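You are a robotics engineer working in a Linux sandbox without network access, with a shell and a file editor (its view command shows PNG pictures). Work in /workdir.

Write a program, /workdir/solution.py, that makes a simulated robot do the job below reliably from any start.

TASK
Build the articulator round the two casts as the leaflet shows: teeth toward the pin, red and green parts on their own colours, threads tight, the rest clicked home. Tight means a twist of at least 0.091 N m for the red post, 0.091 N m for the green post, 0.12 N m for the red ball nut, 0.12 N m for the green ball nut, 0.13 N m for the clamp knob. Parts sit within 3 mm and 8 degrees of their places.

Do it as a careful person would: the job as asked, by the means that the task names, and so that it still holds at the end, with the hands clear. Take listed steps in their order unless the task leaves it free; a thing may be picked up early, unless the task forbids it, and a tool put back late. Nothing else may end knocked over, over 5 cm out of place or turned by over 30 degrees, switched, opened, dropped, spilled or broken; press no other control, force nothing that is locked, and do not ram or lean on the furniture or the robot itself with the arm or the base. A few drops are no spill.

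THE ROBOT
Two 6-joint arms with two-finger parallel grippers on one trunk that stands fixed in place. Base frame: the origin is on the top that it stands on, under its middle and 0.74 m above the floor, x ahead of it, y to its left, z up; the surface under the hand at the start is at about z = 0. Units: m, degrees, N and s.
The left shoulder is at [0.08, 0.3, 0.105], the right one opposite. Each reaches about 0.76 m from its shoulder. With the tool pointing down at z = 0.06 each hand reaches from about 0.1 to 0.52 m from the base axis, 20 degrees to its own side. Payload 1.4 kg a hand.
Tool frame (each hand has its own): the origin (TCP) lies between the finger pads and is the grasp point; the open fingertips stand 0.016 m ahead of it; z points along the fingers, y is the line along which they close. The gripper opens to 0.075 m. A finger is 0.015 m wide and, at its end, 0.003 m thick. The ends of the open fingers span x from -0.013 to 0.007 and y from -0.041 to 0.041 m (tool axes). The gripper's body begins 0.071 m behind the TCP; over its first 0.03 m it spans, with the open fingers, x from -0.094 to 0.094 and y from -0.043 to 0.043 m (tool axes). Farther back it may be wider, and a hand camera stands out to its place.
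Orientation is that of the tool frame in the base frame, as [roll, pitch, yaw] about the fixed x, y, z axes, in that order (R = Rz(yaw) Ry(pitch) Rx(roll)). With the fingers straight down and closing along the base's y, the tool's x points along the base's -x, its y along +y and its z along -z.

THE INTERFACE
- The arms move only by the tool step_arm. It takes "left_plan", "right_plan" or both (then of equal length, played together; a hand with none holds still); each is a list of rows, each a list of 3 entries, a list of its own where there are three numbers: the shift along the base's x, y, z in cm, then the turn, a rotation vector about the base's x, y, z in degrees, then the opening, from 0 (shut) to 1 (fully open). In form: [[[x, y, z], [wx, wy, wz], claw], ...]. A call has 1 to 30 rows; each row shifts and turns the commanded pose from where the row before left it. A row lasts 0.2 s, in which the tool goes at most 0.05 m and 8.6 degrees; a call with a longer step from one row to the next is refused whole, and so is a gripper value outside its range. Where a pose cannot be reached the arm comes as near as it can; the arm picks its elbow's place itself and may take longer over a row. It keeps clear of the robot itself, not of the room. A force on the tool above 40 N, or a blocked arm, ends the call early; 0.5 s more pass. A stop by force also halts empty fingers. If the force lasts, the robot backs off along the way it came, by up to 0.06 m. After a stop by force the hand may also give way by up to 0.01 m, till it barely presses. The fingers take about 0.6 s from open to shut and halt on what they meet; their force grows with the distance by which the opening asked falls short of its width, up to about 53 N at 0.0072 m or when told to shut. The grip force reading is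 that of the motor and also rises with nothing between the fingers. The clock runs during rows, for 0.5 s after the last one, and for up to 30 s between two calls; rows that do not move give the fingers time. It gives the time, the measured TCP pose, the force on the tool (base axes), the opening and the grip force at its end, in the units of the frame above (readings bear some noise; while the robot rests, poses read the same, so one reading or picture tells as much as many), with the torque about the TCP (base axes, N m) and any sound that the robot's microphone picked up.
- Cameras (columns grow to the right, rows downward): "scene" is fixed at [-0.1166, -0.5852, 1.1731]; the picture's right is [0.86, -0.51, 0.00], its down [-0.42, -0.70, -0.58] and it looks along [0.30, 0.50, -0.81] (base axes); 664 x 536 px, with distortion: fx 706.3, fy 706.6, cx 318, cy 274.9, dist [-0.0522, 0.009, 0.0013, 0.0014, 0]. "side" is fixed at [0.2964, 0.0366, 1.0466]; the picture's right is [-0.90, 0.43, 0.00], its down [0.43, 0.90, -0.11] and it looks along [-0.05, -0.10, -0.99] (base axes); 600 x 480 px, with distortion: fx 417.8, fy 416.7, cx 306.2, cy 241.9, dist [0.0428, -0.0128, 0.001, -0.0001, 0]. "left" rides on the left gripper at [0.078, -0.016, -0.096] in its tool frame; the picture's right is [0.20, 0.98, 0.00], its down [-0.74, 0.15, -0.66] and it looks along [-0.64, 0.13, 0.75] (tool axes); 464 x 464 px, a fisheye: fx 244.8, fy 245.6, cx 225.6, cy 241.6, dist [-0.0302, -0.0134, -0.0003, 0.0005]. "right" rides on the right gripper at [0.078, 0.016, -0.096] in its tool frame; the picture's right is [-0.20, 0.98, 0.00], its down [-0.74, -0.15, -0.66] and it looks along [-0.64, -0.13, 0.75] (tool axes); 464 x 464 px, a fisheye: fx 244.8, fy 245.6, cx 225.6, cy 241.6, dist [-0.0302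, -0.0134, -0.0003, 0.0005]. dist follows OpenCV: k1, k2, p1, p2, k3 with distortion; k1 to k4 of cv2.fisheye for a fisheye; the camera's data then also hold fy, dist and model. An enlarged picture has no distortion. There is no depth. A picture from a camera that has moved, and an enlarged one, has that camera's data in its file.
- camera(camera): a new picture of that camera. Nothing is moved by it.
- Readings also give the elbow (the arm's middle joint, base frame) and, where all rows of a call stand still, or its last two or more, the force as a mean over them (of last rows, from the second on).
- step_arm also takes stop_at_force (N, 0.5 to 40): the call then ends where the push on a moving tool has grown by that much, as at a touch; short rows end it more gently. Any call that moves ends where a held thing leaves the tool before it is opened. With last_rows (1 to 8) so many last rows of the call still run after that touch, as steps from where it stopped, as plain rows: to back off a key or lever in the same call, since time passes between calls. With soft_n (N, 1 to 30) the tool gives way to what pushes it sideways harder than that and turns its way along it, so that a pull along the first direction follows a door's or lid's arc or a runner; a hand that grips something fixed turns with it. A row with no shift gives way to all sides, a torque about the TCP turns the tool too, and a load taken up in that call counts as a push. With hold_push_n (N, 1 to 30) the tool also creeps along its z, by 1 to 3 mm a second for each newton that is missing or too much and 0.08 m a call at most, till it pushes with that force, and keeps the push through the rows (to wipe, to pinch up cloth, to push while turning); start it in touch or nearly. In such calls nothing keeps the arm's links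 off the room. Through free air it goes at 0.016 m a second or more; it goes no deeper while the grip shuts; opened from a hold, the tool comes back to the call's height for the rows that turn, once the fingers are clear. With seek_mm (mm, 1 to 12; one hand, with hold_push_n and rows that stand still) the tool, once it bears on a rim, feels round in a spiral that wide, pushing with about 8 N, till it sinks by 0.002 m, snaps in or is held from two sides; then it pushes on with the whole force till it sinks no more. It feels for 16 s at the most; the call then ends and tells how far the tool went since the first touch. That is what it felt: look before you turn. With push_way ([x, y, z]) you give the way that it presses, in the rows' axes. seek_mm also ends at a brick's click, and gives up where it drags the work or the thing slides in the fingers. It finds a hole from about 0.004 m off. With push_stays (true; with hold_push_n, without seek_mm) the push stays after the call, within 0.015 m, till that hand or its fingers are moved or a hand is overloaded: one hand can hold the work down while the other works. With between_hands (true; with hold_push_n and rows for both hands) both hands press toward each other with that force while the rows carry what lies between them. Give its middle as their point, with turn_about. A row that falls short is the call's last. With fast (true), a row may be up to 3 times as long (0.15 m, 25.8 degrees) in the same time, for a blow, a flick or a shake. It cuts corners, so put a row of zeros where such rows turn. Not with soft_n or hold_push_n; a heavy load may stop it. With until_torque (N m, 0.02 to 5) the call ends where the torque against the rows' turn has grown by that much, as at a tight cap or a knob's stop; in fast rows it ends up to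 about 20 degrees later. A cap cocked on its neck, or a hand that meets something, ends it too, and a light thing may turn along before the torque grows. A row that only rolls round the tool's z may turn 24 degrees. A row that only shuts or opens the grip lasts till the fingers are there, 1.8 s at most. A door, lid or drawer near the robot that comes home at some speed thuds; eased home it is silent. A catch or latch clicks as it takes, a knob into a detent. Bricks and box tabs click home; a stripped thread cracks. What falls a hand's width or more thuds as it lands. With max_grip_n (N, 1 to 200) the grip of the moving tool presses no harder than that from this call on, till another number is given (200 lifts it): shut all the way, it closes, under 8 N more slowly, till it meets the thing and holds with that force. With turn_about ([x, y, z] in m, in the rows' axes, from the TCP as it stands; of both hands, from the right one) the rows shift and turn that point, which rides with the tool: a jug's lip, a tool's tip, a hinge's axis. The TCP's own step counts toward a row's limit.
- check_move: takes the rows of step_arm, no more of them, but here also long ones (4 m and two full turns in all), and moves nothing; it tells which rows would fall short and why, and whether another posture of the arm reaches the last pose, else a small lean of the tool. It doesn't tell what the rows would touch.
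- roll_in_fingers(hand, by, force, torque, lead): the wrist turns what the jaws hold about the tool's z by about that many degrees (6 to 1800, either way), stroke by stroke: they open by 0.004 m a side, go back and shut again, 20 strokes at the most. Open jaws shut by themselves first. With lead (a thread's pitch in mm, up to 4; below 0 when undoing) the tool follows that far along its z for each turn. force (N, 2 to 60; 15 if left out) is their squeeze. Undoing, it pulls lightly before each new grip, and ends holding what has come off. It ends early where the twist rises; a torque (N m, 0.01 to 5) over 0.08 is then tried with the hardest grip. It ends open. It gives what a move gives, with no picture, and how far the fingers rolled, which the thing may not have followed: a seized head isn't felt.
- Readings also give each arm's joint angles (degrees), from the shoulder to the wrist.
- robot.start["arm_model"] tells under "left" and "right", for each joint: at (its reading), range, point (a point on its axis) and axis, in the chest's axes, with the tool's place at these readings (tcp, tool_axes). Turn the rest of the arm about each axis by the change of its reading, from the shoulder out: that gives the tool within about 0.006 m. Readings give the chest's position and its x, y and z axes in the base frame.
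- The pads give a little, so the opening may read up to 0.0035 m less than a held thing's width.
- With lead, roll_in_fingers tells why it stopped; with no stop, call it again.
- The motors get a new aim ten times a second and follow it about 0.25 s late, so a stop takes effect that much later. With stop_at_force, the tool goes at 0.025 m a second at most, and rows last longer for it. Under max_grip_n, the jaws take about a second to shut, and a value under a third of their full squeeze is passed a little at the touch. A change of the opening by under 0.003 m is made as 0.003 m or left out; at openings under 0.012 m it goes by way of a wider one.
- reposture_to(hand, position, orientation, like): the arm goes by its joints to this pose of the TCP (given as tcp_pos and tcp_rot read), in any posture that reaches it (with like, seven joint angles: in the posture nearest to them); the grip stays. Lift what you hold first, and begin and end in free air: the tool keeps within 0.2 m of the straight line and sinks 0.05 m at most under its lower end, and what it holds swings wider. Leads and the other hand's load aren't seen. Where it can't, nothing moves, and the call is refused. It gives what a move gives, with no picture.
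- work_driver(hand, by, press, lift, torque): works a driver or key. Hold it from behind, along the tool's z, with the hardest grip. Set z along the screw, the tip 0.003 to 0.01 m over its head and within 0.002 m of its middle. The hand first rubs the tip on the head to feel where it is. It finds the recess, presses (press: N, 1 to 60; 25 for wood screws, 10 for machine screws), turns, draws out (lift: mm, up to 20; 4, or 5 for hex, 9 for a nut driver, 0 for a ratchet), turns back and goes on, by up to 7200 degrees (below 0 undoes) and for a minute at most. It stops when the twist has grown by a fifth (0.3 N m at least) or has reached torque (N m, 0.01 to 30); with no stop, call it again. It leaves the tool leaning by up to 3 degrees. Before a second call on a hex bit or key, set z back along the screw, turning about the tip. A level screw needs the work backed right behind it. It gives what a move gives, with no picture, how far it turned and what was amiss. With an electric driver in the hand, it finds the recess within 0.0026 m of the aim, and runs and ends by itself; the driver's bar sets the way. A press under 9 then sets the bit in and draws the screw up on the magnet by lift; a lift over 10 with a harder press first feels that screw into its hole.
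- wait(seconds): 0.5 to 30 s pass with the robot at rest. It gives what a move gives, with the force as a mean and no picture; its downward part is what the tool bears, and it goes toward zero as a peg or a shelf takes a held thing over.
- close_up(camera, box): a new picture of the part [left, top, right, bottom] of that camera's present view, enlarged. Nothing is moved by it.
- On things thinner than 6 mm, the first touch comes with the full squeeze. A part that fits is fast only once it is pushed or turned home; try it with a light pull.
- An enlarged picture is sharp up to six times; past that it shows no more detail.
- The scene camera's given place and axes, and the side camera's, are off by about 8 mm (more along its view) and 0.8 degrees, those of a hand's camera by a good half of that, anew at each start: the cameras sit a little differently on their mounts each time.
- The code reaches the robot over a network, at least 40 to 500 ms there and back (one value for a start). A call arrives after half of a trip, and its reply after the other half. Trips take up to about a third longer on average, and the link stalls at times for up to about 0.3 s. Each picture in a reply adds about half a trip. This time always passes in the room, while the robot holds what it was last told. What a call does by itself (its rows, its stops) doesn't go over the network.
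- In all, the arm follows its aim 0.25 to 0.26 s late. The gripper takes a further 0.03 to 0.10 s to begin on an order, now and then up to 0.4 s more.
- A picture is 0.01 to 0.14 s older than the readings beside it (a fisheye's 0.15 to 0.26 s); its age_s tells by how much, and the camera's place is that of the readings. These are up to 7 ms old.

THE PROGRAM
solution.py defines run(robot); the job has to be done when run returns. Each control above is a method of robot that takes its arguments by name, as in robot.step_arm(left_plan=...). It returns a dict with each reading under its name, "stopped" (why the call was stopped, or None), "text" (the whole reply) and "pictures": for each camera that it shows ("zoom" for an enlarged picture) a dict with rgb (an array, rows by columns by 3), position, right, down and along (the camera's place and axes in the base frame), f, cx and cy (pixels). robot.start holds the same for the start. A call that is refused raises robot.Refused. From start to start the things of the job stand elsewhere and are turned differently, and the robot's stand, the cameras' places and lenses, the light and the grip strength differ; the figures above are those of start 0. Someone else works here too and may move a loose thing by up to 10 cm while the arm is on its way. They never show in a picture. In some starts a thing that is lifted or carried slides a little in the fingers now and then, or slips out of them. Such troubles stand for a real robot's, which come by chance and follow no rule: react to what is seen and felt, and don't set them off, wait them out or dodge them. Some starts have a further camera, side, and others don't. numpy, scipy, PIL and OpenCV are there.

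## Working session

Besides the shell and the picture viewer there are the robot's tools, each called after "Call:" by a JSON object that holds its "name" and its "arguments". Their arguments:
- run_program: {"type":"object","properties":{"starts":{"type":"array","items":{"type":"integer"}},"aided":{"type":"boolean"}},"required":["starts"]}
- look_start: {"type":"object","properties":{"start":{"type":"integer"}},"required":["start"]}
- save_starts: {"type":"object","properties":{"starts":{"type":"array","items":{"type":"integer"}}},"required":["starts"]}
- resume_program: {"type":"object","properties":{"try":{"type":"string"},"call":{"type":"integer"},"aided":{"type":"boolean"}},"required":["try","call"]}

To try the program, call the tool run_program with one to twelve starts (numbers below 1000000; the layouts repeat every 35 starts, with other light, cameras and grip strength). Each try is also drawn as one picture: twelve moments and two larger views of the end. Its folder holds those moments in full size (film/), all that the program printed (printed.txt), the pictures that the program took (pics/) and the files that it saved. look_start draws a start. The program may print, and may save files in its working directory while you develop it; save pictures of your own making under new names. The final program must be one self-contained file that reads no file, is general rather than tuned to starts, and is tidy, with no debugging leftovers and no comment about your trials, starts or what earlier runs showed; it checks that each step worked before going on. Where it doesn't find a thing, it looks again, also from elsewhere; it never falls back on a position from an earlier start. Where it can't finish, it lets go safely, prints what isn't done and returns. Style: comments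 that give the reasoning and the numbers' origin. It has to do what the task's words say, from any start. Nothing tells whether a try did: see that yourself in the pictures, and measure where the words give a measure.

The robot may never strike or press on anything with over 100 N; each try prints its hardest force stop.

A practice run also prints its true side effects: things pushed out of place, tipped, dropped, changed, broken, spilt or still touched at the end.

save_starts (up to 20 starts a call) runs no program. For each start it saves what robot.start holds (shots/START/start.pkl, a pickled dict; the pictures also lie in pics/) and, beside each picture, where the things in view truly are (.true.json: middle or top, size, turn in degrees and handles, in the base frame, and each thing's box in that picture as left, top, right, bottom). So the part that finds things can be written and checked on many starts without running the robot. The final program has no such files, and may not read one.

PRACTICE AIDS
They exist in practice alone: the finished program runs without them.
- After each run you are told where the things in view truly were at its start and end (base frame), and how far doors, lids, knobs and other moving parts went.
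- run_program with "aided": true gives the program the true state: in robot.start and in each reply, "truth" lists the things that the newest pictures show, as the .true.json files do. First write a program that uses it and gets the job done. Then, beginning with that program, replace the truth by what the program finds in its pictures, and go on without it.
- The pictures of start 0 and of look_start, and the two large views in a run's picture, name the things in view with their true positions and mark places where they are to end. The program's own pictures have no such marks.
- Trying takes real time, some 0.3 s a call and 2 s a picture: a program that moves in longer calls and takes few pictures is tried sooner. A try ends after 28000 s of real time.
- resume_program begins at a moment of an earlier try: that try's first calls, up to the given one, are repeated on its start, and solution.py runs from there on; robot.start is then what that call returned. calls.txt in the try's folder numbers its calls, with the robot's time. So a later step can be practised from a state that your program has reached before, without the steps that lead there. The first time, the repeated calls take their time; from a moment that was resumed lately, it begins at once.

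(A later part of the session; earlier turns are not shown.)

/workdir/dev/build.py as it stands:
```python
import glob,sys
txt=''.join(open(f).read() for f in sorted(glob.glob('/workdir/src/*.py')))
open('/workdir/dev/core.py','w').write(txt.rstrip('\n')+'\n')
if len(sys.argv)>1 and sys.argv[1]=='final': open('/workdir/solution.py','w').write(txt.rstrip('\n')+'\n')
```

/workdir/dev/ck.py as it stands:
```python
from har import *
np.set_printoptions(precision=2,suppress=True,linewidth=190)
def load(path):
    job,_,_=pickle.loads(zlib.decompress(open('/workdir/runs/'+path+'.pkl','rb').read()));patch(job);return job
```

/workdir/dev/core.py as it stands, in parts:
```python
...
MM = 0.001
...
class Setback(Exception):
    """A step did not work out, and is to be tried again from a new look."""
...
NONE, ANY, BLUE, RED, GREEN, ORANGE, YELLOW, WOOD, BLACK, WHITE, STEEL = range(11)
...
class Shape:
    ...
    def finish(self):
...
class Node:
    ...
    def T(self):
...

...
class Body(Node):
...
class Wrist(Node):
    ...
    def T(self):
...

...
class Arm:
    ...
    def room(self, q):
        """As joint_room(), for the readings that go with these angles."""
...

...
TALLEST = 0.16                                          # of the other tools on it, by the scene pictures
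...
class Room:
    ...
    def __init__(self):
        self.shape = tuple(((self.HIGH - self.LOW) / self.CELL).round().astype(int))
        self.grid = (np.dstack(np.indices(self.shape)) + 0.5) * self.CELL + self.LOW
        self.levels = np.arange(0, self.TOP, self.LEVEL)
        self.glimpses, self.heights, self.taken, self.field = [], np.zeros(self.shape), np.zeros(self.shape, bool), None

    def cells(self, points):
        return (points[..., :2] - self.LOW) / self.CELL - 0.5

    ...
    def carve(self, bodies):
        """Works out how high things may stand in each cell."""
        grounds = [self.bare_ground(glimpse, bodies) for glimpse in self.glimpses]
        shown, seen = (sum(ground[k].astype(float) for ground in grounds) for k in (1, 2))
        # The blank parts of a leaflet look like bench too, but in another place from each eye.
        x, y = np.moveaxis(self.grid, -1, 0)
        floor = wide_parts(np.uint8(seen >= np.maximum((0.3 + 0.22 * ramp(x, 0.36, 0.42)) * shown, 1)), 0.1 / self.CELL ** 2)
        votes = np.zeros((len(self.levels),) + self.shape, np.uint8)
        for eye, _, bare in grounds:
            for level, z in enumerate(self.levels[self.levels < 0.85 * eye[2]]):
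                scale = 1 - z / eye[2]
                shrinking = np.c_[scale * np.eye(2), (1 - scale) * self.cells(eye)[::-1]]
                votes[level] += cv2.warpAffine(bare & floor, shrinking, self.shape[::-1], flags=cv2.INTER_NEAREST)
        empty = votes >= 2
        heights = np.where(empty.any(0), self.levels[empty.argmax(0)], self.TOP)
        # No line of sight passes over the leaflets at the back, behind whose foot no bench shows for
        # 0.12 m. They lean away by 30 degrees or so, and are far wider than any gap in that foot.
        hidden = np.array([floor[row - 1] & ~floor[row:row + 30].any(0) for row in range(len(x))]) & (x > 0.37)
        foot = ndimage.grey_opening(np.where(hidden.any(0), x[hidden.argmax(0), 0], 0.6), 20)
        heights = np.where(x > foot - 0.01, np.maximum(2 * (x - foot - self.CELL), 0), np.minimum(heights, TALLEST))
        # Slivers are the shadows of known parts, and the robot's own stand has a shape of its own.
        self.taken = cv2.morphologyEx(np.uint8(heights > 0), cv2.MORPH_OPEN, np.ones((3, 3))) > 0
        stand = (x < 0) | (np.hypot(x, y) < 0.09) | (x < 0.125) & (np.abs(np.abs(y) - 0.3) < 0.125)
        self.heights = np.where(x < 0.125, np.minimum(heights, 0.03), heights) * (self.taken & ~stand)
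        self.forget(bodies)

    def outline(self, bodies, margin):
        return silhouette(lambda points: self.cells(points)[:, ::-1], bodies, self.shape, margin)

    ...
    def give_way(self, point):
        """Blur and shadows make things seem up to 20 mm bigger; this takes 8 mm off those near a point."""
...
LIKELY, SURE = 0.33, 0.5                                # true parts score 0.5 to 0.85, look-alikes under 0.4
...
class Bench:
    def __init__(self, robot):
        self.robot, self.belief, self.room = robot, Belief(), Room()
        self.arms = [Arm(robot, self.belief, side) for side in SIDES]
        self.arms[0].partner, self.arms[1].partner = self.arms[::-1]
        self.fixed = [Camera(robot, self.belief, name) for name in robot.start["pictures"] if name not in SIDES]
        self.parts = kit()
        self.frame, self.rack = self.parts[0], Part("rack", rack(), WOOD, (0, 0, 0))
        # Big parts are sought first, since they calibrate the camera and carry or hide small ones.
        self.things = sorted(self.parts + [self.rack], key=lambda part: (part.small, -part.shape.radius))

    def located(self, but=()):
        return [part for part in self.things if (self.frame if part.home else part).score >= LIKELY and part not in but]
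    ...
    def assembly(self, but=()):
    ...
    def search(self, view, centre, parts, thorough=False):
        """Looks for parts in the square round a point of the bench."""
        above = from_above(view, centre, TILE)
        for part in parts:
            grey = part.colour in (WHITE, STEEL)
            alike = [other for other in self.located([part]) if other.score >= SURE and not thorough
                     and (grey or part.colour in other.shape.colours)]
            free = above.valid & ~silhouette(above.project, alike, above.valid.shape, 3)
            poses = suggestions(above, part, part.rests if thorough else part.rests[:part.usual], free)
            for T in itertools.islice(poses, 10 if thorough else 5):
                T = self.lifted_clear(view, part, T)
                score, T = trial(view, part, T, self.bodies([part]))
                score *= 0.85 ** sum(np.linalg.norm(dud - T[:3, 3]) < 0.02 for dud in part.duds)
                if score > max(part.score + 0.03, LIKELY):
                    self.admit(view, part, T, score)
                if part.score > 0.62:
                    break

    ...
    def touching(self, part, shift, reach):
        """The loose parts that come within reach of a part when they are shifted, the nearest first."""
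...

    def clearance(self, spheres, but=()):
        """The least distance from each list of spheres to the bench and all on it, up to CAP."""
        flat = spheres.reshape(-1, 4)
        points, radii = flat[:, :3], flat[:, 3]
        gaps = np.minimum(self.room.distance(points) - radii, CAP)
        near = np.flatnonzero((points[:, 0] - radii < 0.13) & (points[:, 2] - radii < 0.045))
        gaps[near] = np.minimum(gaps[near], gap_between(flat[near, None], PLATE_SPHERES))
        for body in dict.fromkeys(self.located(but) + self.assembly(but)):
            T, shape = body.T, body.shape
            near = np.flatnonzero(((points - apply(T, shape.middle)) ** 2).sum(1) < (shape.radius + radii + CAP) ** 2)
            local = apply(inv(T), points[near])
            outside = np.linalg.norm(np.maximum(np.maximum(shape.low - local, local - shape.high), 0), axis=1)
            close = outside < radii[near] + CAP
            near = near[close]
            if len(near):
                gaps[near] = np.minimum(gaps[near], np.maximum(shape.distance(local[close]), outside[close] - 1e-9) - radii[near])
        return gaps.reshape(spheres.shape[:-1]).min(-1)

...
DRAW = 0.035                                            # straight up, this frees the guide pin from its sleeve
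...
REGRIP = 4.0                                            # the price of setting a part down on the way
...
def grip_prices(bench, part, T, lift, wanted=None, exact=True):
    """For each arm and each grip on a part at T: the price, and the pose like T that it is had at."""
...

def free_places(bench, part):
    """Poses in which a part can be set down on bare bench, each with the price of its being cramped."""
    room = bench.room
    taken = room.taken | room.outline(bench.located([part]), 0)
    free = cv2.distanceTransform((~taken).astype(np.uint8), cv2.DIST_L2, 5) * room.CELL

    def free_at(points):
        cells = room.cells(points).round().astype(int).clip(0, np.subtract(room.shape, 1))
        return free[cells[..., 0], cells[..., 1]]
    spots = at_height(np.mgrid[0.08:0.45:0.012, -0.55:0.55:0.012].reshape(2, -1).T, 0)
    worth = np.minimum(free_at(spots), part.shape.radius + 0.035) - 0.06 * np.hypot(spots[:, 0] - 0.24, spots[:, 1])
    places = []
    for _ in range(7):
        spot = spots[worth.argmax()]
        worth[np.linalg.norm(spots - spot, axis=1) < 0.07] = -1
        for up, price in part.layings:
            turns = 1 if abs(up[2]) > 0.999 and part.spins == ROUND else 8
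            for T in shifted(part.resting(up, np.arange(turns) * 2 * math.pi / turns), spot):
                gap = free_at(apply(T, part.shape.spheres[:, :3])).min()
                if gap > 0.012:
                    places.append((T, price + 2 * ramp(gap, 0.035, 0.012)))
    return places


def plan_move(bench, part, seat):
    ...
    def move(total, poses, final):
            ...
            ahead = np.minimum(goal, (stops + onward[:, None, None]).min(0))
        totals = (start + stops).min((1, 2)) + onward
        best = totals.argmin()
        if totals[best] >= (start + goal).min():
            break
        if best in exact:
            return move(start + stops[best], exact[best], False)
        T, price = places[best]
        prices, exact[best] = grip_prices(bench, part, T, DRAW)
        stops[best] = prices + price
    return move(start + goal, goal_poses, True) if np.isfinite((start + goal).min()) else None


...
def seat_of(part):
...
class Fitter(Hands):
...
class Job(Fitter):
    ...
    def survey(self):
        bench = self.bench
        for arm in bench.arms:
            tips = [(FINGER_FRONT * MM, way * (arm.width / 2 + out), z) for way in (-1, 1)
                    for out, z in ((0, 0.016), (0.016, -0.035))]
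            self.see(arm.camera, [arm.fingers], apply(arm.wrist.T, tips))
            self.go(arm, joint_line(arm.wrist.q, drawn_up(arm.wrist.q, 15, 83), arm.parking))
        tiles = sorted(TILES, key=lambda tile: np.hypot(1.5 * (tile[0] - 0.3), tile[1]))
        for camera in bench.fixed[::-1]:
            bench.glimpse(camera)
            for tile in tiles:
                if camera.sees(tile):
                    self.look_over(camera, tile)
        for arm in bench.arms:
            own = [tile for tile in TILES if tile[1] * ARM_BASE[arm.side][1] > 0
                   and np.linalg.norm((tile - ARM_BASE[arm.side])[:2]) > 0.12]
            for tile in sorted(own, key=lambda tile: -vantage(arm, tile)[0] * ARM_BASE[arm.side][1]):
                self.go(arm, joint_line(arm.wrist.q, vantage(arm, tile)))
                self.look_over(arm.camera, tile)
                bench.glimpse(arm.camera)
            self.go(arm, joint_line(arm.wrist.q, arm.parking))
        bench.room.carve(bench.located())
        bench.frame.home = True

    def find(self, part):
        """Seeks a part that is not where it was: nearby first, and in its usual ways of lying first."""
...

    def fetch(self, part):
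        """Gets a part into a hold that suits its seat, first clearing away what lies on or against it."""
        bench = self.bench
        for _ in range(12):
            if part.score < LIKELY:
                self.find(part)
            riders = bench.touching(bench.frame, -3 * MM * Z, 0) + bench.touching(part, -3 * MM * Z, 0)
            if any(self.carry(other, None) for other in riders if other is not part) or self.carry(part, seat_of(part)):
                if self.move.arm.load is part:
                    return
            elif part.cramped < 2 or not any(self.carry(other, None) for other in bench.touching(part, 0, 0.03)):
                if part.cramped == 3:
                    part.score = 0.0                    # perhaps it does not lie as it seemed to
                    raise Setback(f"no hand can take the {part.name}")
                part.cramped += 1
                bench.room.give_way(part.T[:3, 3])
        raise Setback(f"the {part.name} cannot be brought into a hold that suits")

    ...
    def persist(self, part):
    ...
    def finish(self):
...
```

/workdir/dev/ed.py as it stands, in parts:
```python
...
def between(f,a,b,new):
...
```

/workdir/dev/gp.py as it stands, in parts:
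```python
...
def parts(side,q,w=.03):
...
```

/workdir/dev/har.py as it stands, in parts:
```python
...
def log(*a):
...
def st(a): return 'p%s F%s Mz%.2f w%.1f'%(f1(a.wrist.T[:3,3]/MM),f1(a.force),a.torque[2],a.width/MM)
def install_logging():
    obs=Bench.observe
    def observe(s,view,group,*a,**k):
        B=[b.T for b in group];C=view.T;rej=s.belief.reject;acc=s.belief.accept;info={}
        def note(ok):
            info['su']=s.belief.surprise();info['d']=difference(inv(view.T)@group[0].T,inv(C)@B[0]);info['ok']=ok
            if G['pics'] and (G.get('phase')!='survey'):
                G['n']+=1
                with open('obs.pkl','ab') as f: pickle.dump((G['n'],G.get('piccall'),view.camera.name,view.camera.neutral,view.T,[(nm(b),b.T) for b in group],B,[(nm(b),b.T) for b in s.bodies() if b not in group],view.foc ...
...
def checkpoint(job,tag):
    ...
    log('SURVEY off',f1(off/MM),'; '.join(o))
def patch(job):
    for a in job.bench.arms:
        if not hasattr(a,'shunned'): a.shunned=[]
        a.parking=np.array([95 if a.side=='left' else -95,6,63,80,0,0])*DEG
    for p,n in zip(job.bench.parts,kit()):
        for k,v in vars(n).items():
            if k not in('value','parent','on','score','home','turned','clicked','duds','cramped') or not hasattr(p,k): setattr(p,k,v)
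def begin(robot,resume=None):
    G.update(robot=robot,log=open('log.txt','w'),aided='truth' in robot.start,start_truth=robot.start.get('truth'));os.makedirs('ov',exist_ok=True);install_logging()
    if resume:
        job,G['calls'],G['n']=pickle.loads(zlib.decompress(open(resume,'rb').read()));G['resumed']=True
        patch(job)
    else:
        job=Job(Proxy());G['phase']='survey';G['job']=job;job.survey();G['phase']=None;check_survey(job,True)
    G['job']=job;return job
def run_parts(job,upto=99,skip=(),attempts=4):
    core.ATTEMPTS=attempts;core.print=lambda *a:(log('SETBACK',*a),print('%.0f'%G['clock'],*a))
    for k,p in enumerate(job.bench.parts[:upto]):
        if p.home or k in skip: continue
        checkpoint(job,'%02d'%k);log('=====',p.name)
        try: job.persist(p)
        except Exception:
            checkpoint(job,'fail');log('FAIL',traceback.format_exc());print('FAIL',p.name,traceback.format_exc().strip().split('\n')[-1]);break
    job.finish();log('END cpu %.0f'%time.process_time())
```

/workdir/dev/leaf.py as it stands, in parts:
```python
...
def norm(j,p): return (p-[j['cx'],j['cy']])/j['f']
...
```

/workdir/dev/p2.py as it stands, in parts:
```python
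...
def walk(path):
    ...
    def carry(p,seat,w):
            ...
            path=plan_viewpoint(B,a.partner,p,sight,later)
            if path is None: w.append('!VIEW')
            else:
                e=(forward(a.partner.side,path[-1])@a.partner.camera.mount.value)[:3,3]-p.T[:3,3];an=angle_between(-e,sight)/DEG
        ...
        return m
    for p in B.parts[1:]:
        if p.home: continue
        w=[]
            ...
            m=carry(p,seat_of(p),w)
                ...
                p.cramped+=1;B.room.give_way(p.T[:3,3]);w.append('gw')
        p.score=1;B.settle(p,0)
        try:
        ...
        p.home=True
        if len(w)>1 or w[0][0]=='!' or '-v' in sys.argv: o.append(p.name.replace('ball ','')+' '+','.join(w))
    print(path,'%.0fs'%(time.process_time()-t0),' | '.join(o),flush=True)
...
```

View /workdir/tmp/m.png

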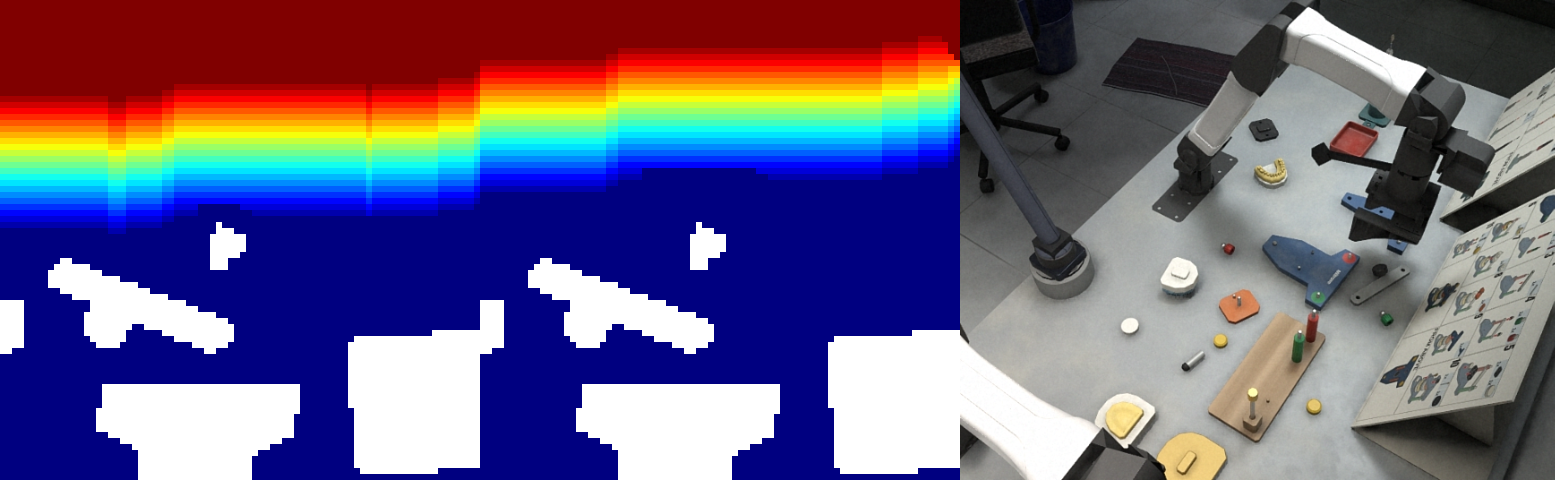

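```bash
cd /workdir; cat > tmp/e2.py <<'E'
import sys;sys.path.insert(0,'/workdir/dev'); from ed import *
sub('62','''np.zeros(self.shape, bool), None

''','''np.zeros(self.shape, bool), None
        self.foot = np.full(self.shape[1], np.inf)      # of the leaflets: its x for each cell along y

''')
sub('62','''        foot = ndimage.grey_opening(np.where(hidden.any(0), x[hidden.argmax(0), 0], 0.6), 20)
        heights = np.where(x > foot - 0.01, np.maximum(2 * (x - foot - self.CELL), 0), np.minimum(heights, TALLEST))
''','''        self.foot = ndimage.grey_opening(np.where(hidden.any(0), x[hidden.argmax(0), 0], 0.6), 20)
        heights = np.where(x > self.foot - 0.01, np.maximum(2 * (x - self.foot - self.CELL), 0), np.minimum(heights, TALLEST))
''')
sub('62','''    def outline(self, bodies, margin):''','''    def on_leaflet(self, T):
        """What seems to lie there is only a picture of a part."""
        return T[0, 3] > 0.04 + np.interp(T[1, 3], self.grid[0, :, 1], self.foot)

    def outline(self, bodies, margin):''')
sub('64','''                if score > max(part.score + 0.03, LIKELY):''','''                if score > max(part.score + 0.03, LIKELY) and not self.room.on_leaflet(T):''')
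sub('80','''        bench.frame.home = True
''','''        for part in bench.located():
            part.score *= not bench.room.on_leaflet(part.T)
        bench.frame.home = True
''')
sub('64','''key=lambda part: (part.small, -part.shape.radius))
''','''key=lambda part: (part.small, -part.shape.radius))
        self.to_come = []
''')
sub('64','''    def clearance(self, spheres, but=()):''','''    @contextlib.contextmanager
    def foreseeing(self, part):
        """Counts all that will be built in before a part as being in the way already."""
        earlier = self.parts[:self.parts.index(part)]
        self.to_come = [Body(other.shape, other.seat, self.frame) for other in earlier if not other.home]
        yield
        self.to_come = []

    def clearance(self, spheres, but=()):''')
sub('64','dict.fromkeys(self.located(but) + self.assembly(but)):','dict.fromkeys(self.located(but) + self.assembly(but) + self.to_come):')
sub('66','''        prices, exact[best] = grip_prices(bench, part, T, DRAW)
''','''        with bench.foreseeing(part):
            prices, exact[best] = grip_prices(bench, part, T, DRAW)
''')
sub('66','''def free_places(bench, part):''','''def gets_hemmed_in(bench, part):
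    """Whether the articulator, as it grows, will make a part much harder to take than it is now."""
    with bench.foreseeing(part):
        later = grip_prices(bench, part, part.T, DRAW)[0].min()
    return later > REGRIP and later >= grip_prices(bench, part, part.T, DRAW)[0].min() + REGRIP


def free_places(bench, part):''')
between('80','    def fetch(self, part):','    def install','''    def fetch(self, part, early=False):
        """Gets a part into a hold that suits its seat, first clearing away what lies on or against it.
        If it is early for that, the part is only seen to lie where it can be taken later."""
        bench = self.bench
        for _ in range(12):
            if part.score < LIKELY:
                self.find(part)
            if early and not gets_hemmed_in(bench, part):
                return
            riders = bench.touching(bench.frame, -3 * MM * Z, 0) + bench.touching(part, -3 * MM * Z, 0)
            if (any(self.carry(other, None) for other in riders if other is not part)
                    or self.carry(part, None if early else seat_of(part))):
                if self.move.arm.load is part:
                    return
            elif part.cramped < 2 or not any(self.carry(other, None) for other in bench.touching(part, 0, 0.03)):
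                if part.cramped == 3:
                    part.score = 0.0                    # perhaps it does not lie as it seemed to
                    raise Setback(f"no hand can take the {part.name}")
                part.cramped += 1
                bench.room.give_way(part.T[:3, 3])
        raise Setback(f"the {part.name} cannot be brought into a hold that suits")

    def make_room(self):
        """Moves parts that lie close to the lower frame while the hands can still reach across it."""
        for part in self.bench.parts[3:]:
            if part.score >= LIKELY and np.linalg.norm((part.T - self.bench.frame.T)[:2, 3]) < 0.25:
                try:
                    self.fetch(part, early=True)
                except Setback:
                    self.finish()
        self.finish()

''')
sub('80','''        job.survey()
''','''        job.survey()
        job.make_room()
''')
sub('dev/har.py',"def patch(job):\n","def patch(job):\n    job.bench.to_come=[]\n    if not hasattr(job.bench.room,'foot'): job.bench.room.foot=np.full(job.bench.room.shape[1],np.inf)\n")
sub('dev/har.py',"log('END cpu %.0f'%time.process_time())","log('END cpu %.0f rss %d'%(time.process_time(),__import__('resource').getrusage(0).ru_maxrss/1024))")
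sub('dev/har.py',"        checkpoint(job,'%02d'%k);log('=====',p.name)\n        try: job.persist(p)","        checkpoint(job,'%02d'%k);log('=====',p.name)\n        try:\n            if k==1 and room: job.make_room()\n            job.persist(p)")
sub('dev/har.py',"skip=(),attempts=4):","skip=(),attempts=4,room=True):")
between('dev/p2.py',"    for p in B.parts[1:]:\n","        p.score=1;","""    def fetch(p,w,early):
        for k in range(10):
            if early and not gets_hemmed_in(B,p): return
            riders=B.touching(B.frame,-3*MM*Z,0)+B.touching(p,-3*MM*Z,0)
            if any(carry(x,None,w) for x in riders if x is not p): continue
            m=carry(p,None if early else seat_of(p),w)
            if m is not None:
                if m.final: return
            elif p.cramped<2 or not any(carry(x,None,w) for x in B.touching(p,0,.03)):
                if p.cramped==3: w.append('!NONE');return
                p.cramped+=1;B.room.give_way(p.T[:3,3]);w.append('gw')
        w.append('!LOOP')
    for p in B.parts[3:]:
        if p.score>=LIKELY and np.linalg.norm((p.T-B.frame.T)[:2,3])<.25 and not B.parts[1].home:
            w=[];fetch(p,w,True)
            if w: o.append('EARLY '+p.name+' '+','.join(w))
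    for p in B.parts[1:]:
        if p.home: continue
        w=[]
        if p.score<LIKELY: w.append('!UNSEEN')
        else: fetch(p,w,False)
""")
sub('dev/p2.py',"        if len(w)>1 or w[0][0]=='!' or '-v' in sys.argv:","        if any(c in ','.join(w) for c in('!','gw','shy','<','v')) or len(w)>3 or '-v' in sys.argv:")
E
python3 tmp/e2.py; python3 dev/build.py; cd dev; (python3 p2.py 030_start0/ck_01 030_start11/ck_01 &  python3 p2.py 030_start13/ck_01 030_start20/ck_06; wait)
```

```text
030_start0/ck_01 36s black plate R t29>30,shy-9,v48/24 | lower cast L* t15>15,R t7>7,v41/23
030_start13/ck_01 40s EARLY green ball nut <green ball nut>L* t31>30 | cross bar <clamp knob>L* t13>23,L t1>0
030_start11/ck_01 36s pin table L t10>22,v35/26 | support pin R* t31>30,shy-18,shy-16,L t38>53,p15
030_start20/ck_06 42s red post R t0>0,v25/27,l200/0 | orange plate R t8>8,v41/94 | clamp knob R t15>15,shy-12,shy-9,r200/0
```

```bash
cd /workdir; cat > solution.py <<'E'
import sys; sys.path.insert(0,'/workdir/dev')
import os
from har import *
def run(robot):
    s=int(os.getcwd().split('start')[-1])
    if s%2: core.Fitter.press0=core.Fitter.press; core.Fitter.press=staticmethod(lambda a,p,f,c: core.Fitter.press0(a,p,f,c) if len(f)>4 else None)
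    run_parts(begin(robot), 8, skip=(2,3,4,5,6), attempts=3)
E
(while true; do free -m | awk 'NR==2{print strftime("%H:%M"),$3}'; sleep 30; done > tmp/mem.log 2>&1 &)
```

```text
(no output)
```

Call:
{"name": "run_program", "arguments": {"starts": [1,2,4,5,6,7,9,10,12,14], "aided": true}}

```text
start 1: the program ran to its end; ended at 501 s after 406 calls; force stops 0; side effects: none; picture: runs/031_start1/film.png
truly, at the start (base frame, m): lower articulator frame middle [0.182, 0.037, 0.014], turned -154.0 degrees; black mounting plate middle [0.165, 0.193, 0.007], turned -86.0 degrees; yellow lower cast middle [0.341, 0.373, 0.017], turned -164.0 degrees; blue upper cast middle [0.215, -0.142, 0.021], turned -105.0 degrees; orange mounting plate middle [0.033, -0.125, 0.015], turned -180.0 degrees; cross bar middle [0.437, 0.007, 0.004], turned -90.0 degrees; upper articulator frame middle [0.346, 0.246, 0.01], turned -92.0 degrees; guide pin middle [0.365, -0.22, 0.061], turned -92.0 degrees; pin table middle [0.308, 0.046, 0.005], turned -176.0 degrees; red post middle [0.372, -0.052, 0.05], turned -92.0 degrees; green post middle [0.37, -0.094, 0.05], turned -92.0 degrees; red ball nut middle [0.298, 0.148, 0.009], turned -89.0 degrees; green ball nut middle [0.311, 0.096, 0.009], turned 97.0 degrees; clamp knob middle [0.174, 0.175, 0.016], turned -76.0 degrees; joint cap middle [0.251, -0.221, 0.006], turned 105.0 degrees; joint cap middle [0.134, -0.172, 0.006], turned 62.0 degrees
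truly, at the end (base frame, m): lower articulator frame middle [0.182, 0.037, 0.014], turned -153.0 degrees; black mounting plate middle [0.165, 0.193, 0.007], turned -86.0 degrees; yellow lower cast middle [0.341, 0.373, 0.017], turned -164.0 degrees; blue upper cast middle [0.215, -0.142, 0.021], turned -105.0 degrees; orange mounting plate middle [0.033, -0.125, 0.015], turned -180.0 degrees; cross bar middle [0.437, 0.007, 0.004], turned -90.0 degrees; upper articulator frame middle [0.346, 0.246, 0.01], turned -92.0 degrees; guide pin middle [0.365, -0.22, 0.061], turned -92.0 degrees; pin table middle [0.155, 0.09, 0.021], turned 65.0 degrees; red post middle [0.254, 0.006, 0.056], turned -73.0 degrees; green post middle [0.37, -0.094, 0.05], turned -92.0 degrees; red ball nut middle [0.298, 0.148, 0.009], turned -89.0 degrees; green ball nut middle [0.311, 0.096, 0.009], turned 97.0 degrees; clamp knob middle [0.174, 0.175, 0.016], turned -76.0 degrees; joint cap middle [0.251, -0.221, 0.006], turned 105.0 degrees; joint cap middle [0.134, -0.172, 0.006], turned 62.0 degrees

start 2: the program ran to its end; ended at 562 s after 412 calls; force stops 0; side effects: none; picture: runs/031_start2/film.png
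truly, at the start (base frame, m): lower articulator frame middle [0.286, 0.05, 0.014], turned -89.0 degrees; black mounting plate middle [0.254, 0.195, 0.007], turned -19.0 degrees; yellow lower cast middle [0.159, 0.162, 0.017], turned -87.0 degrees; blue upper cast middle [0.132, -0.039, 0.021], turned 34.0 degrees; orange mounting plate middle [0.21, -0.15, 0.015], turned 92.0 degrees; cross bar middle [0.47, 0.032, 0.004], turned 96.0 degrees; upper articulator frame middle [0.403, 0.2, 0.01], turned -90.0 degrees; guide pin middle [0.406, -0.233, 0.061], turned -88.0 degrees; pin table middle [0.488, -0.023, 0.011], turned -130.0 degrees; red post middle [0.4, -0.065, 0.05], turned -88.0 degrees; green post middle [0.402, -0.107, 0.05], turned -88.0 degrees; red ball nut middle [0.294, -0.258, 0.009], turned 173.0 degrees; green ball nut middle [0.497, -0.171, 0.009], turned 52.0 degrees; clamp knob middle [0.5, -0.298, 0.007], turned 134.0 degrees; joint cap middle [0.282, -0.114, 0.006], turned 36.0 degrees; joint cap middle [0.49, -0.074, 0.006], turned -121.0 degrees
truly, at the end (base frame, m): lower articulator frame middle [0.286, 0.05, 0.014], turned -90.0 degrees; black mounting plate middle [0.254, 0.195, 0.007], turned -19.0 degrees; yellow lower cast middle [0.159, 0.162, 0.017], turned -87.0 degrees; blue upper cast middle [0.132, -0.039, 0.021], turned 34.0 degrees; orange mounting plate middle [0.21, -0.15, 0.015], turned 92.0 degrees; cross bar middle [0.47, 0.032, 0.004], turned 96.0 degrees; upper articulator frame middle [0.403, 0.2, 0.01], turned -90.0 degrees; guide pin middle [0.406, -0.233, 0.061], turned -88.0 degrees; pin table middle [0.227, 0.05, 0.021], turned -157.0 degrees; red post middle [0.347, 0.101, 0.056], turned -57.0 degrees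; green post middle [0.402, -0.107, 0.05], turned -88.0 degrees; red ball nut middle [0.294, -0.258, 0.009], turned 173.0 degrees; green ball nut middle [0.497, -0.171, 0.009], turned 52.0 degrees; clamp knob middle [0.5, -0.298, 0.007], turned 134.0 degrees; joint cap middle [0.282, -0.114, 0.006], turned 36.0 degrees; joint cap middle [0.49, -0.074, 0.006], turned -121.0 degrees
480 pin table, attempt 1: the pin table has not stayed where it was put

start 4: the program ran to its end; ended at 559 s after 358 calls; force stops 0; side effects: none; picture: runs/031_start4/film.png
truly, at the start (base frame, m): lower articulator frame middle [0.271, -0.075, 0.014], turned -93.0 degrees; black mounting plate middle [0.116, -0.041, 0.007], turned -7.0 degrees; yellow lower cast middle [0.108, 0.105, 0.017], turned 94.0 degrees; blue upper cast middle [0.266, -0.284, 0.021], turned -42.0 degrees; orange mounting plate middle [0.27, -0.194, 0.015], turned -95.0 degrees; cross bar middle [0.435, -0.071, 0.004], turned -162.0 degrees; upper articulator frame middle [0.386, 0.108, 0.01], turned -90.0 degrees; guide pin middle [0.414, -0.354, 0.061], turned -90.0 degrees; pin table middle [0.17, -0.332, 0.005], turned 2.0 degrees; red post middle [0.414, -0.186, 0.05], turned -90.0 degrees; green post middle [0.414, -0.228, 0.05], turned -90.0 degrees; red ball nut middle [0.472, -0.312, 0.009], turned 19.0 degrees; green ball nut middle [0.186, -0.21, 0.009], turned 168.0 degrees; clamp knob middle [0.488, -0.14, 0.007], turned 69.0 degrees; joint cap middle [0.482, -0.251, 0.006], turned 61.0 degrees; joint cap middle [0.418, -0.128, 0.006], turned -67.0 degrees
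truly, at the end (base frame, m): lower articulator frame middle [0.271, -0.075, 0.014], turned -91.0 degrees; black mounting plate middle [0.116, -0.041, 0.007], turned -7.0 degrees; yellow lower cast middle [0.108, 0.105, 0.017], turned 94.0 degrees; blue upper cast middle [0.305, -0.273, 0.021], turned -45.0 degrees; orange mounting plate middle [0.27, -0.194, 0.015], turned -95.0 degrees; cross bar middle [0.435, -0.071, 0.004], turned -162.0 degrees; upper articulator frame middle [0.386, 0.108, 0.01], turned -90.0 degrees; guide pin middle [0.415, -0.353, 0.061], turned -91.0 degrees; pin table middle [0.212, -0.073, 0.021], turned 13.0 degrees; red post middle [0.333, -0.026, 0.056], turned -59.0 degrees; green post middle [0.417, -0.228, 0.05], turned -91.0 degrees; red ball nut middle [0.472, -0.312, 0.009], turned 19.0 degrees; green ball nut middle [0.186, -0.21, 0.009], turned 168.0 degrees; clamp knob middle [0.488, -0.14, 0.007], turned 69.0 degrees; joint cap middle [0.482, -0.251, 0.006], turned 61.0 degrees; joint cap middle [0.418, -0.128, 0.006], turned -67.0 degrees

start 5: the program ran to its end; ended at 643 s after 418 calls; force stops 0; side effects: none; picture: runs/031_start5/film.png
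truly, at the start (base frame, m): lower articulator frame middle [0.3, 0.13, 0.014], turned -90.0 degrees; black mounting plate middle [0.231, 0.249, 0.007], turned -72.0 degrees; yellow lower cast middle [0.176, 0.359, 0.017], turned -92.0 degrees; blue upper cast middle [0.292, -0.099, 0.021], turned -100.0 degrees; orange mounting plate middle [0.142, 0.004, 0.015], turned 80.0 degrees; cross bar middle [0.448, 0.137, 0.004], turned -113.0 degrees; upper articulator frame middle [0.372, 0.319, 0.01], turned -85.0 degrees; guide pin middle [0.411, -0.156, 0.061], turned -92.0 degrees; pin table middle [0.479, -0.21, 0.005], turned -36.0 degrees; red post middle [0.416, 0.012, 0.05], turned -92.0 degrees; green post middle [0.415, -0.03, 0.05], turned -92.0 degrees; red ball nut middle [0.445, 0.042, 0.009], turned -75.0 degrees; green ball nut middle [0.22, 0.017, 0.009], turned 100.0 degrees; clamp knob middle [0.109, -0.122, 0.007], turned 85.0 degrees; joint cap middle [0.49, -0.007, 0.006], turned -102.0 degrees; joint cap middle [0.418, 0.2, 0.006], turned 46.0 degrees
truly, at the end (base frame, m): lower articulator frame middle [0.301, 0.13, 0.014], turned -91.0 degrees; black mounting plate middle [0.231, 0.249, 0.007], turned -72.0 degrees; yellow lower cast middle [0.176, 0.359, 0.017], turned -92.0 degrees; blue upper cast middle [0.292, -0.099, 0.021], turned -100.0 degrees; orange mounting plate middle [0.142, 0.004, 0.015], turned 80.0 degrees; cross bar middle [0.448, 0.137, 0.004], turned -113.0 degrees; upper articulator frame middle [0.372, 0.319, 0.01], turned -85.0 degrees; guide pin middle [0.411, -0.156, 0.061], turned -92.0 degrees; pin table middle [0.242, 0.131, 0.021], turned 17.0 degrees; red post middle [0.362, 0.18, 0.056], turned 12.0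 degrees; green post middle [0.415, -0.03, 0.05], turned -92.0 degrees; red ball nut middle [0.217, -0.048, 0.009], turned -136.0 degrees; green ball nut middle [0.22, 0.017, 0.009], turned 100.0 degrees; clamp knob middle [0.109, -0.122, 0.007], turned 85.0 degrees; joint cap middle [0.49, -0.007, 0.006], turned -102.0 degrees; joint cap middle [0.418, 0.2, 0.006], turned 46.0 degrees

start 6: the program ran to its end; ended at 617 s after 410 calls; force stops 0; side effects: none; picture: runs/031_start6/film.png
truly, at the start (base frame, m): lower articulator frame middle [0.313, -0.267, 0.014], turned -91.0 degrees; black mounting plate middle [0.306, -0.14, 0.007], turned 47.0 degrees; yellow lower cast middle [0.12, -0.16, 0.017], turned -56.0 degrees; blue upper cast middle [0.276, -0.497, 0.021], turned 62.0 degrees; orange mounting plate middle [0.185, -0.289, 0.015], turned 68.0 degrees; cross bar middle [0.459, -0.294, 0.004], turned 137.0 degrees; upper articulator frame middle [0.403, -0.002, 0.01], turned -2.0 degrees; guide pin middle [0.421, -0.565, 0.061], turned -94.0 degrees; pin table middle [0.558, -0.615, 0.005], turned -176.0 degrees; red post middle [0.431, -0.397, 0.05], turned -94.0 degrees; green post middle [0.429, -0.439, 0.05], turned -94.0 degrees; red ball nut middle [0.446, -0.339, 0.009], turned 161.0 degrees; green ball nut middle [0.249, -0.564, 0.009], turned 73.0 degrees; clamp knob middle [0.495, -0.561, 0.007], turned -172.0 degrees; joint cap middle [0.321, -0.551, 0.006], turned -163.0 degrees; joint cap middle [0.102, -0.495, 0.006], turned -171.0 degrees
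truly, at the end (base frame, m): lower articulator frame middle [0.313, -0.266, 0.014], turned -91.0 degrees; black mounting plate middle [0.306, -0.14, 0.007], turned 47.0 degrees; yellow lower cast middle [0.12, -0.16, 0.017], turned -56.0 degrees; blue upper cast middle [0.276, -0.497, 0.021], turned 62.0 degrees; orange mounting plate middle [0.185, -0.289, 0.015], turned 68.0 degrees; cross bar middle [0.459, -0.294, 0.004], turned 137.0 degrees; upper articulator frame middle [0.403, -0.002, 0.01], turned -2.0 degrees; guide pin middle [0.421, -0.565, 0.061], turned -94.0 degrees; pin table middle [0.254, -0.265, 0.021], turned 151.0 degrees; red post middle [0.375, -0.217, 0.056], turned 82.0 degrees; green post middle [0.431, -0.44, 0.05], turned -94.0 degrees; red ball nut middle [0.446, -0.339, 0.009], turned 161.0 degrees; green ball nut middle [0.249, -0.564, 0.009], turned 73.0 degrees; clamp knob middle [0.495, -0.561, 0.007], turned -172.0 degrees; joint cap middle [0.321, -0.551, 0.006], turned -163.0 degrees; joint cap middle [0.102, -0.495, 0.006], turned -171.0 degrees
482 pin table, attempt 1: the pin table is not where it was

start 7: the program ran to its end; ended at 594 s after 400 calls; force stops 0; side effects: none; picture: runs/031_start7/film.png
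truly, at the start (base frame, m): lower articulator frame middle [0.287, 0.219, 0.014], turned -92.0 degrees; black mounting plate middle [0.158, 0.287, 0.007], turned 108.0 degrees; yellow lower cast middle [0.112, 0.438, 0.017], turned 41.0 degrees; blue upper cast middle [0.142, 0.079, 0.021], turned 5.0 degrees; orange mounting plate middle [0.276, 0.05, 0.015], turned -45.0 degrees; cross bar middle [0.415, 0.217, 0.004], turned -93.0 degrees; upper articulator frame middle [0.393, 0.402, 0.01], turned -93.0 degrees; guide pin middle [0.414, -0.054, 0.061], turned -90.0 degrees; pin table middle [0.474, 0.009, 0.005], turned -3.0 degrees; red post middle [0.414, 0.114, 0.05], turned -90.0 degrees; green post middle [0.414, 0.072, 0.05], turned -90.0 degrees; red ball nut middle [0.389, 0.211, 0.012], turned 152.0 degrees; green ball nut middle [0.211, -0.077, 0.009], turned -126.0 degrees; clamp knob middle [0.495, 0.275, 0.007], turned -168.0 degrees; joint cap middle [0.391, 0.013, 0.016], turned -179.0 degrees; joint cap middle [0.496, 0.146, 0.006], turned -38.0 degrees
truly, at the end (base frame, m): lower articulator frame middle [0.283, 0.227, 0.014], turned -98.0 degrees; black mounting plate middle [0.158, 0.287, 0.007], turned 108.0 degrees; yellow lower cast middle [0.112, 0.438, 0.017], turned 41.0 degrees; blue upper cast middle [0.142, 0.079, 0.021], turned 5.0 degrees; orange mounting plate middle [0.276, 0.05, 0.015], turned -45.0 degrees; cross bar middle [0.415, 0.217, 0.004], turned -93.0 degrees; upper articulator frame middle [0.393, 0.402, 0.01], turned -93.0 degrees; guide pin middle [0.414, -0.054, 0.061], turned -90.0 degrees; pin table middle [0.225, 0.235, 0.021], turned -64.0 degrees; red post middle [0.35, 0.268, 0.056], turned -178.0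 degrees; green post middle [0.414, 0.072, 0.05], turned -90.0 degrees; red ball nut middle [0.389, 0.211, 0.012], turned 152.0 degrees; green ball nut middle [0.211, -0.077, 0.009], turned -126.0 degrees; clamp knob middle [0.495, 0.275, 0.007], turned -168.0 degrees; joint cap middle [0.391, 0.013, 0.016], turned -179.0 degrees; joint cap middle [0.496, 0.146, 0.006], turned -38.0 degrees

start 9: the program ran to its end; ended at 636 s after 422 calls; force stops 0; side effects: none; picture: runs/031_start9/film.png
truly, at the start (base frame, m): lower articulator frame middle [0.276, 0.03, 0.014], turned -91.0 degrees; black mounting plate middle [0.288, 0.186, 0.007], turned -156.0 degrees; yellow lower cast middle [0.175, 0.16, 0.017], turned 138.0 degrees; blue upper cast middle [0.135, 0.058, 0.021], turned -170.0 degrees; orange mounting plate middle [0.235, -0.093, 0.015], turned -125.0 degrees; cross bar middle [0.476, -0.047, 0.004], turned 83.0 degrees; upper articulator frame middle [0.414, 0.181, 0.01], turned -89.0 degrees; guide pin middle [0.408, -0.243, 0.061], turned -94.0 degrees; pin table middle [0.402, 0.072, 0.005], turned 171.0 degrees; red post middle [0.418, -0.076, 0.05], turned -93.0 degrees; green post middle [0.416, -0.118, 0.05], turned -93.0 degrees; red ball nut middle [0.245, -0.251, 0.009], turned -1.0 degrees; green ball nut middle [0.47, -0.216, 0.009], turned 63.0 degrees; clamp knob middle [0.355, -0.111, 0.017], turned -33.0 degrees; joint cap middle [0.309, -0.086, 0.006], turned -171.0 degrees; joint cap middle [0.35, -0.197, 0.016], turned 80.0 degrees
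truly, at the end (base frame, m): lower articulator frame middle [0.276, 0.03, 0.014], turned -91.0 degrees; black mounting plate middle [0.288, 0.186, 0.007], turned -156.0 degrees; yellow lower cast middle [0.175, 0.16, 0.017], turned 138.0 degrees; blue upper cast middle [0.135, 0.058, 0.021], turned -170.0 degrees; orange mounting plate middle [0.235, -0.093, 0.015], turned -125.0 degrees; cross bar middle [0.476, -0.047, 0.004], turned 83.0 degrees; upper articulator frame middle [0.42, 0.122, 0.01], turned -92.0 degrees; guide pin middle [0.408, -0.243, 0.061], turned -94.0 degrees; pin table middle [0.217, 0.031, 0.021], turned -60.0 degrees; red post middle [0.338, 0.078, 0.056], turned -70.0 degrees; green post middle [0.415, -0.118, 0.05], turned -93.0 degrees; red ball nut middle [0.245, -0.251, 0.009], turned -1.0 degrees; green ball nut middle [0.47, -0.216, 0.009], turned 63.0 degrees; clamp knob middle [0.355, -0.111, 0.017], turned -33.0 degrees; joint cap middle [0.309, -0.086, 0.006], turned -171.0 degrees; joint cap middle [0.349, -0.197, 0.016], turned 80.0 degrees

start 10: the program ran to its end; ended at 569 s after 402 calls; force stops 0; side effects: none; picture: runs/031_start10/film.png
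truly, at the start (base frame, m): lower articulator frame middle [0.276, 0.024, 0.014], turned 86.0 degrees; black mounting plate middle [0.13, 0.046, 0.007], turned 10.0 degrees; yellow lower cast middle [0.182, 0.268, 0.017], turned -78.0 degrees; blue upper cast middle [0.264, -0.24, 0.021], turned 162.0 degrees; orange mounting plate middle [0.095, -0.156, 0.015], turned 166.0 degrees; cross bar middle [0.387, 0.005, 0.004], turned -89.0 degrees; upper articulator frame middle [0.373, 0.212, 0.01], turned -96.0 degrees; guide pin middle [0.407, -0.268, 0.061], turned -91.0 degrees; pin table middle [0.472, -0.002, 0.005], turned -6.0 degrees; red post middle [0.408, -0.1, 0.05], turned -91.0 degrees; green post middle [0.408, -0.142, 0.05], turned -91.0 degrees; red ball nut middle [0.202, -0.24, 0.009], turned 94.0 degrees; green ball nut middle [0.353, -0.126, 0.019], turned 28.0 degrees; clamp knob middle [0.484, -0.262, 0.007], turned 17.0 degrees; joint cap middle [0.549, -0.222, 0.006], turned -163.0 degrees; joint cap middle [0.476, -0.092, 0.006], turned 68.0 degrees
truly, at the end (base frame, m): lower articulator frame middle [0.276, 0.024, 0.014], turned 85.0 degrees; black mounting plate middle [0.13, 0.046, 0.007], turned 10.0 degrees; yellow lower cast middle [0.182, 0.268, 0.017], turned -78.0 degrees; blue upper cast middle [0.264, -0.24, 0.021], turned 162.0 degrees; orange mounting plate middle [0.095, -0.156, 0.015], turned 166.0 degrees; cross bar middle [0.387, 0.005, 0.004], turned -89.0 degrees; upper articulator frame middle [0.373, 0.212, 0.01], turned -96.0 degrees; guide pin middle [0.407, -0.268, 0.061], turned -91.0 degrees; pin table middle [0.334, 0.019, 0.021], turned -164.0 degrees; red post middle [0.21, -0.02, 0.056], turned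 -53.0 degrees; green post middle [0.408, -0.142, 0.05], turned -91.0 degrees; red ball nut middle [0.202, -0.24, 0.009], turned 94.0 degrees; green ball nut middle [0.354, -0.128, 0.019], turned -61.0 degrees; clamp knob middle [0.484, -0.262, 0.007], turned 17.0 degrees; joint cap middle [0.549, -0.222, 0.006], turned -163.0 degrees; joint cap middle [0.476, -0.092, 0.006], turned 68.0 degrees

start 12: the program crashed; ended at 114 s after 97 calls; force stops 0; side effects: none; picture: runs/031_start12/film.png
truly, at the start (base frame, m): lower articulator frame middle [0.277, 0.239, 0.014], turned -89.0 degrees; black mounting plate middle [0.213, 0.359, 0.007], turned -104.0 degrees; yellow lower cast middle [0.148, 0.449, 0.017], turned -50.0 degrees; blue upper cast middle [0.249, 0.028, 0.021], turned -95.0 degrees; orange mounting plate middle [0.157, 0.123, 0.015], turned -158.0 degrees; cross bar middle [0.413, 0.266, 0.004], turned -85.0 degrees; upper articulator frame middle [0.365, 0.427, 0.01], turned 89.0 degrees; guide pin middle [0.419, -0.064, 0.061], turned -103.0 degrees; pin table middle [0.491, 0.405, 0.005], turned -45.0 degrees; red post middle [0.457, 0.1, 0.05], turned -103.0 degrees; green post middle [0.447, 0.059, 0.05], turned -103.0 degrees; red ball nut middle [0.324, 0.124, 0.009], turned -44.0 degrees; green ball nut middle [0.498, 0.311, 0.009], turned -44.0 degrees; clamp knob middle [0.419, 0.252, 0.015], turned -154.0 degrees; joint cap middle [0.149, -0.074, 0.006], turned 124.0 degrees; joint cap middle [0.064, 0.124, 0.006], turned -81.0 degrees
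truly, at the end (base frame, m): lower articulator frame middle [0.277, 0.239, 0.014], turned -89.0 degrees; black mounting plate middle [0.213, 0.359, 0.007], turned -104.0 degrees; yellow lower cast middle [0.148, 0.449, 0.017], turned -50.0 degrees; blue upper cast middle [0.249, 0.028, 0.021], turned -95.0 degrees; orange mounting plate middle [0.157, 0.123, 0.015], turned -158.0 degrees; cross bar middle [0.413, 0.266, 0.004], turned -85.0 degrees; upper articulator frame middle [0.365, 0.427, 0.01], turned 89.0 degrees; guide pin middle [0.419, -0.064, 0.061], turned -103.0 degrees; pin table middle [0.491, 0.405, 0.005], turned -45.0 degrees; red post middle [0.457, 0.1, 0.05], turned -103.0 degrees; green post middle [0.447, 0.059, 0.05], turned -103.0 degrees; red ball nut middle [0.324, 0.124, 0.009], turned -44.0 degrees; green ball nut middle [0.498, 0.311, 0.009], turned -44.0 degrees; clamp knob middle [0.419, 0.252, 0.015], turned -154.0 degrees; joint cap middle [0.149, -0.074, 0.006], turned 124.0 degrees; joint cap middle [0.064, 0.124, 0.006], turned -81.0 degrees
Traceback (most recent call last):
  File "solution.py", line 7, in run
    run_parts(begin(robot), 8, skip=(2,3,4,5,6), attempts=3)
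              ~~~~~^^^^^^^
  File "/workdir/dev/har.py", line 137, in begin
    job=Job(Proxy());G['phase']='survey';G['job']=job;job.survey();G['phase']=None;check_survey(job,True)
                                                      ~~~~~~~~~~^^
  File "/workdir/dev/core.py", line 2639, in survey
    self.go(arm, joint_line(arm.wrist.q, vantage(arm, tile)))
    ~~~~~~~^^^^^^^^^^^^^^^^^^^^^^^^^^^^^^^^^^^^^^^^^^^^^^^^^^
  File "/workdir/dev/core.py", line 2209, in go
    raise Setback("the arm was stopped")
core.Setback: the arm was stopped

start 14: the program ran to its end; ended at 502 s after 391 calls; force stops 0; side effects: none; picture: runs/031_start14/film.png
truly, at the start (base frame, m): lower articulator frame middle [0.273, 0.127, 0.014], turned -92.0 degrees; black mounting plate middle [0.169, 0.314, 0.007], turned -57.0 degrees; yellow lower cast middle [0.27, 0.329, 0.017], turned -153.0 degrees; blue upper cast middle [0.118, 0.028, 0.021], turned -68.0 degrees; orange mounting plate middle [0.242, -0.021, 0.015], turned -85.0 degrees; cross bar middle [0.449, 0.086, 0.004], turned 18.0 degrees; upper articulator frame middle [0.415, 0.282, 0.01], turned -91.0 degrees; guide pin middle [0.414, -0.154, 0.061], turned -90.0 degrees; pin table middle [0.434, 0.159, 0.005], turned -174.0 degrees; red post middle [0.414, 0.014, 0.05], turned -90.0 degrees; green post middle [0.414, -0.028, 0.05], turned -90.0 degrees; red ball nut middle [0.373, -0.075, 0.019], turned 165.0 degrees; green ball nut middle [0.465, -0.087, 0.009], turned -152.0 degrees; clamp knob middle [0.299, -0.099, 0.007], turned -180.0 degrees; joint cap middle [0.246, -0.098, 0.006], turned 51.0 degrees; joint cap middle [0.187, -0.14, 0.006], turned -77.0 degrees
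truly, at the end (base frame, m): lower articulator frame middle [0.273, 0.127, 0.014], turned -93.0 degrees; black mounting plate middle [0.169, 0.314, 0.007], turned -57.0 degrees; yellow lower cast middle [0.27, 0.329, 0.017], turned -153.0 degrees; blue upper cast middle [0.118, 0.028, 0.021], turned -68.0 degrees; orange mounting plate middle [0.242, -0.021, 0.015], turned -85.0 degrees; cross bar middle [0.449, 0.086, 0.004], turned 18.0 degrees; upper articulator frame middle [0.415, 0.282, 0.01], turned -91.0 degrees; guide pin middle [0.414, -0.153, 0.061], turned -90.0 degrees; pin table middle [0.215, 0.131, 0.021], turned 55.0 degrees; red post middle [0.337, 0.174, 0.056], turned -1.0 degrees; green post middle [0.413, -0.027, 0.05], turned -90.0 degrees; red ball nut middle [0.372, -0.076, 0.019], turned -104.0 degrees; green ball nut middle [0.465, -0.087, 0.009], turned -152.0 degrees; clamp knob middle [0.299, -0.099, 0.007], turned -180.0 degrees; joint cap middle [0.246, -0.098, 0.006], turned 51.0 degrees; joint cap middle [0.187, -0.14, 0.006], turned -77.0 degrees
193 red post, attempt 1: the arm was stopped
```

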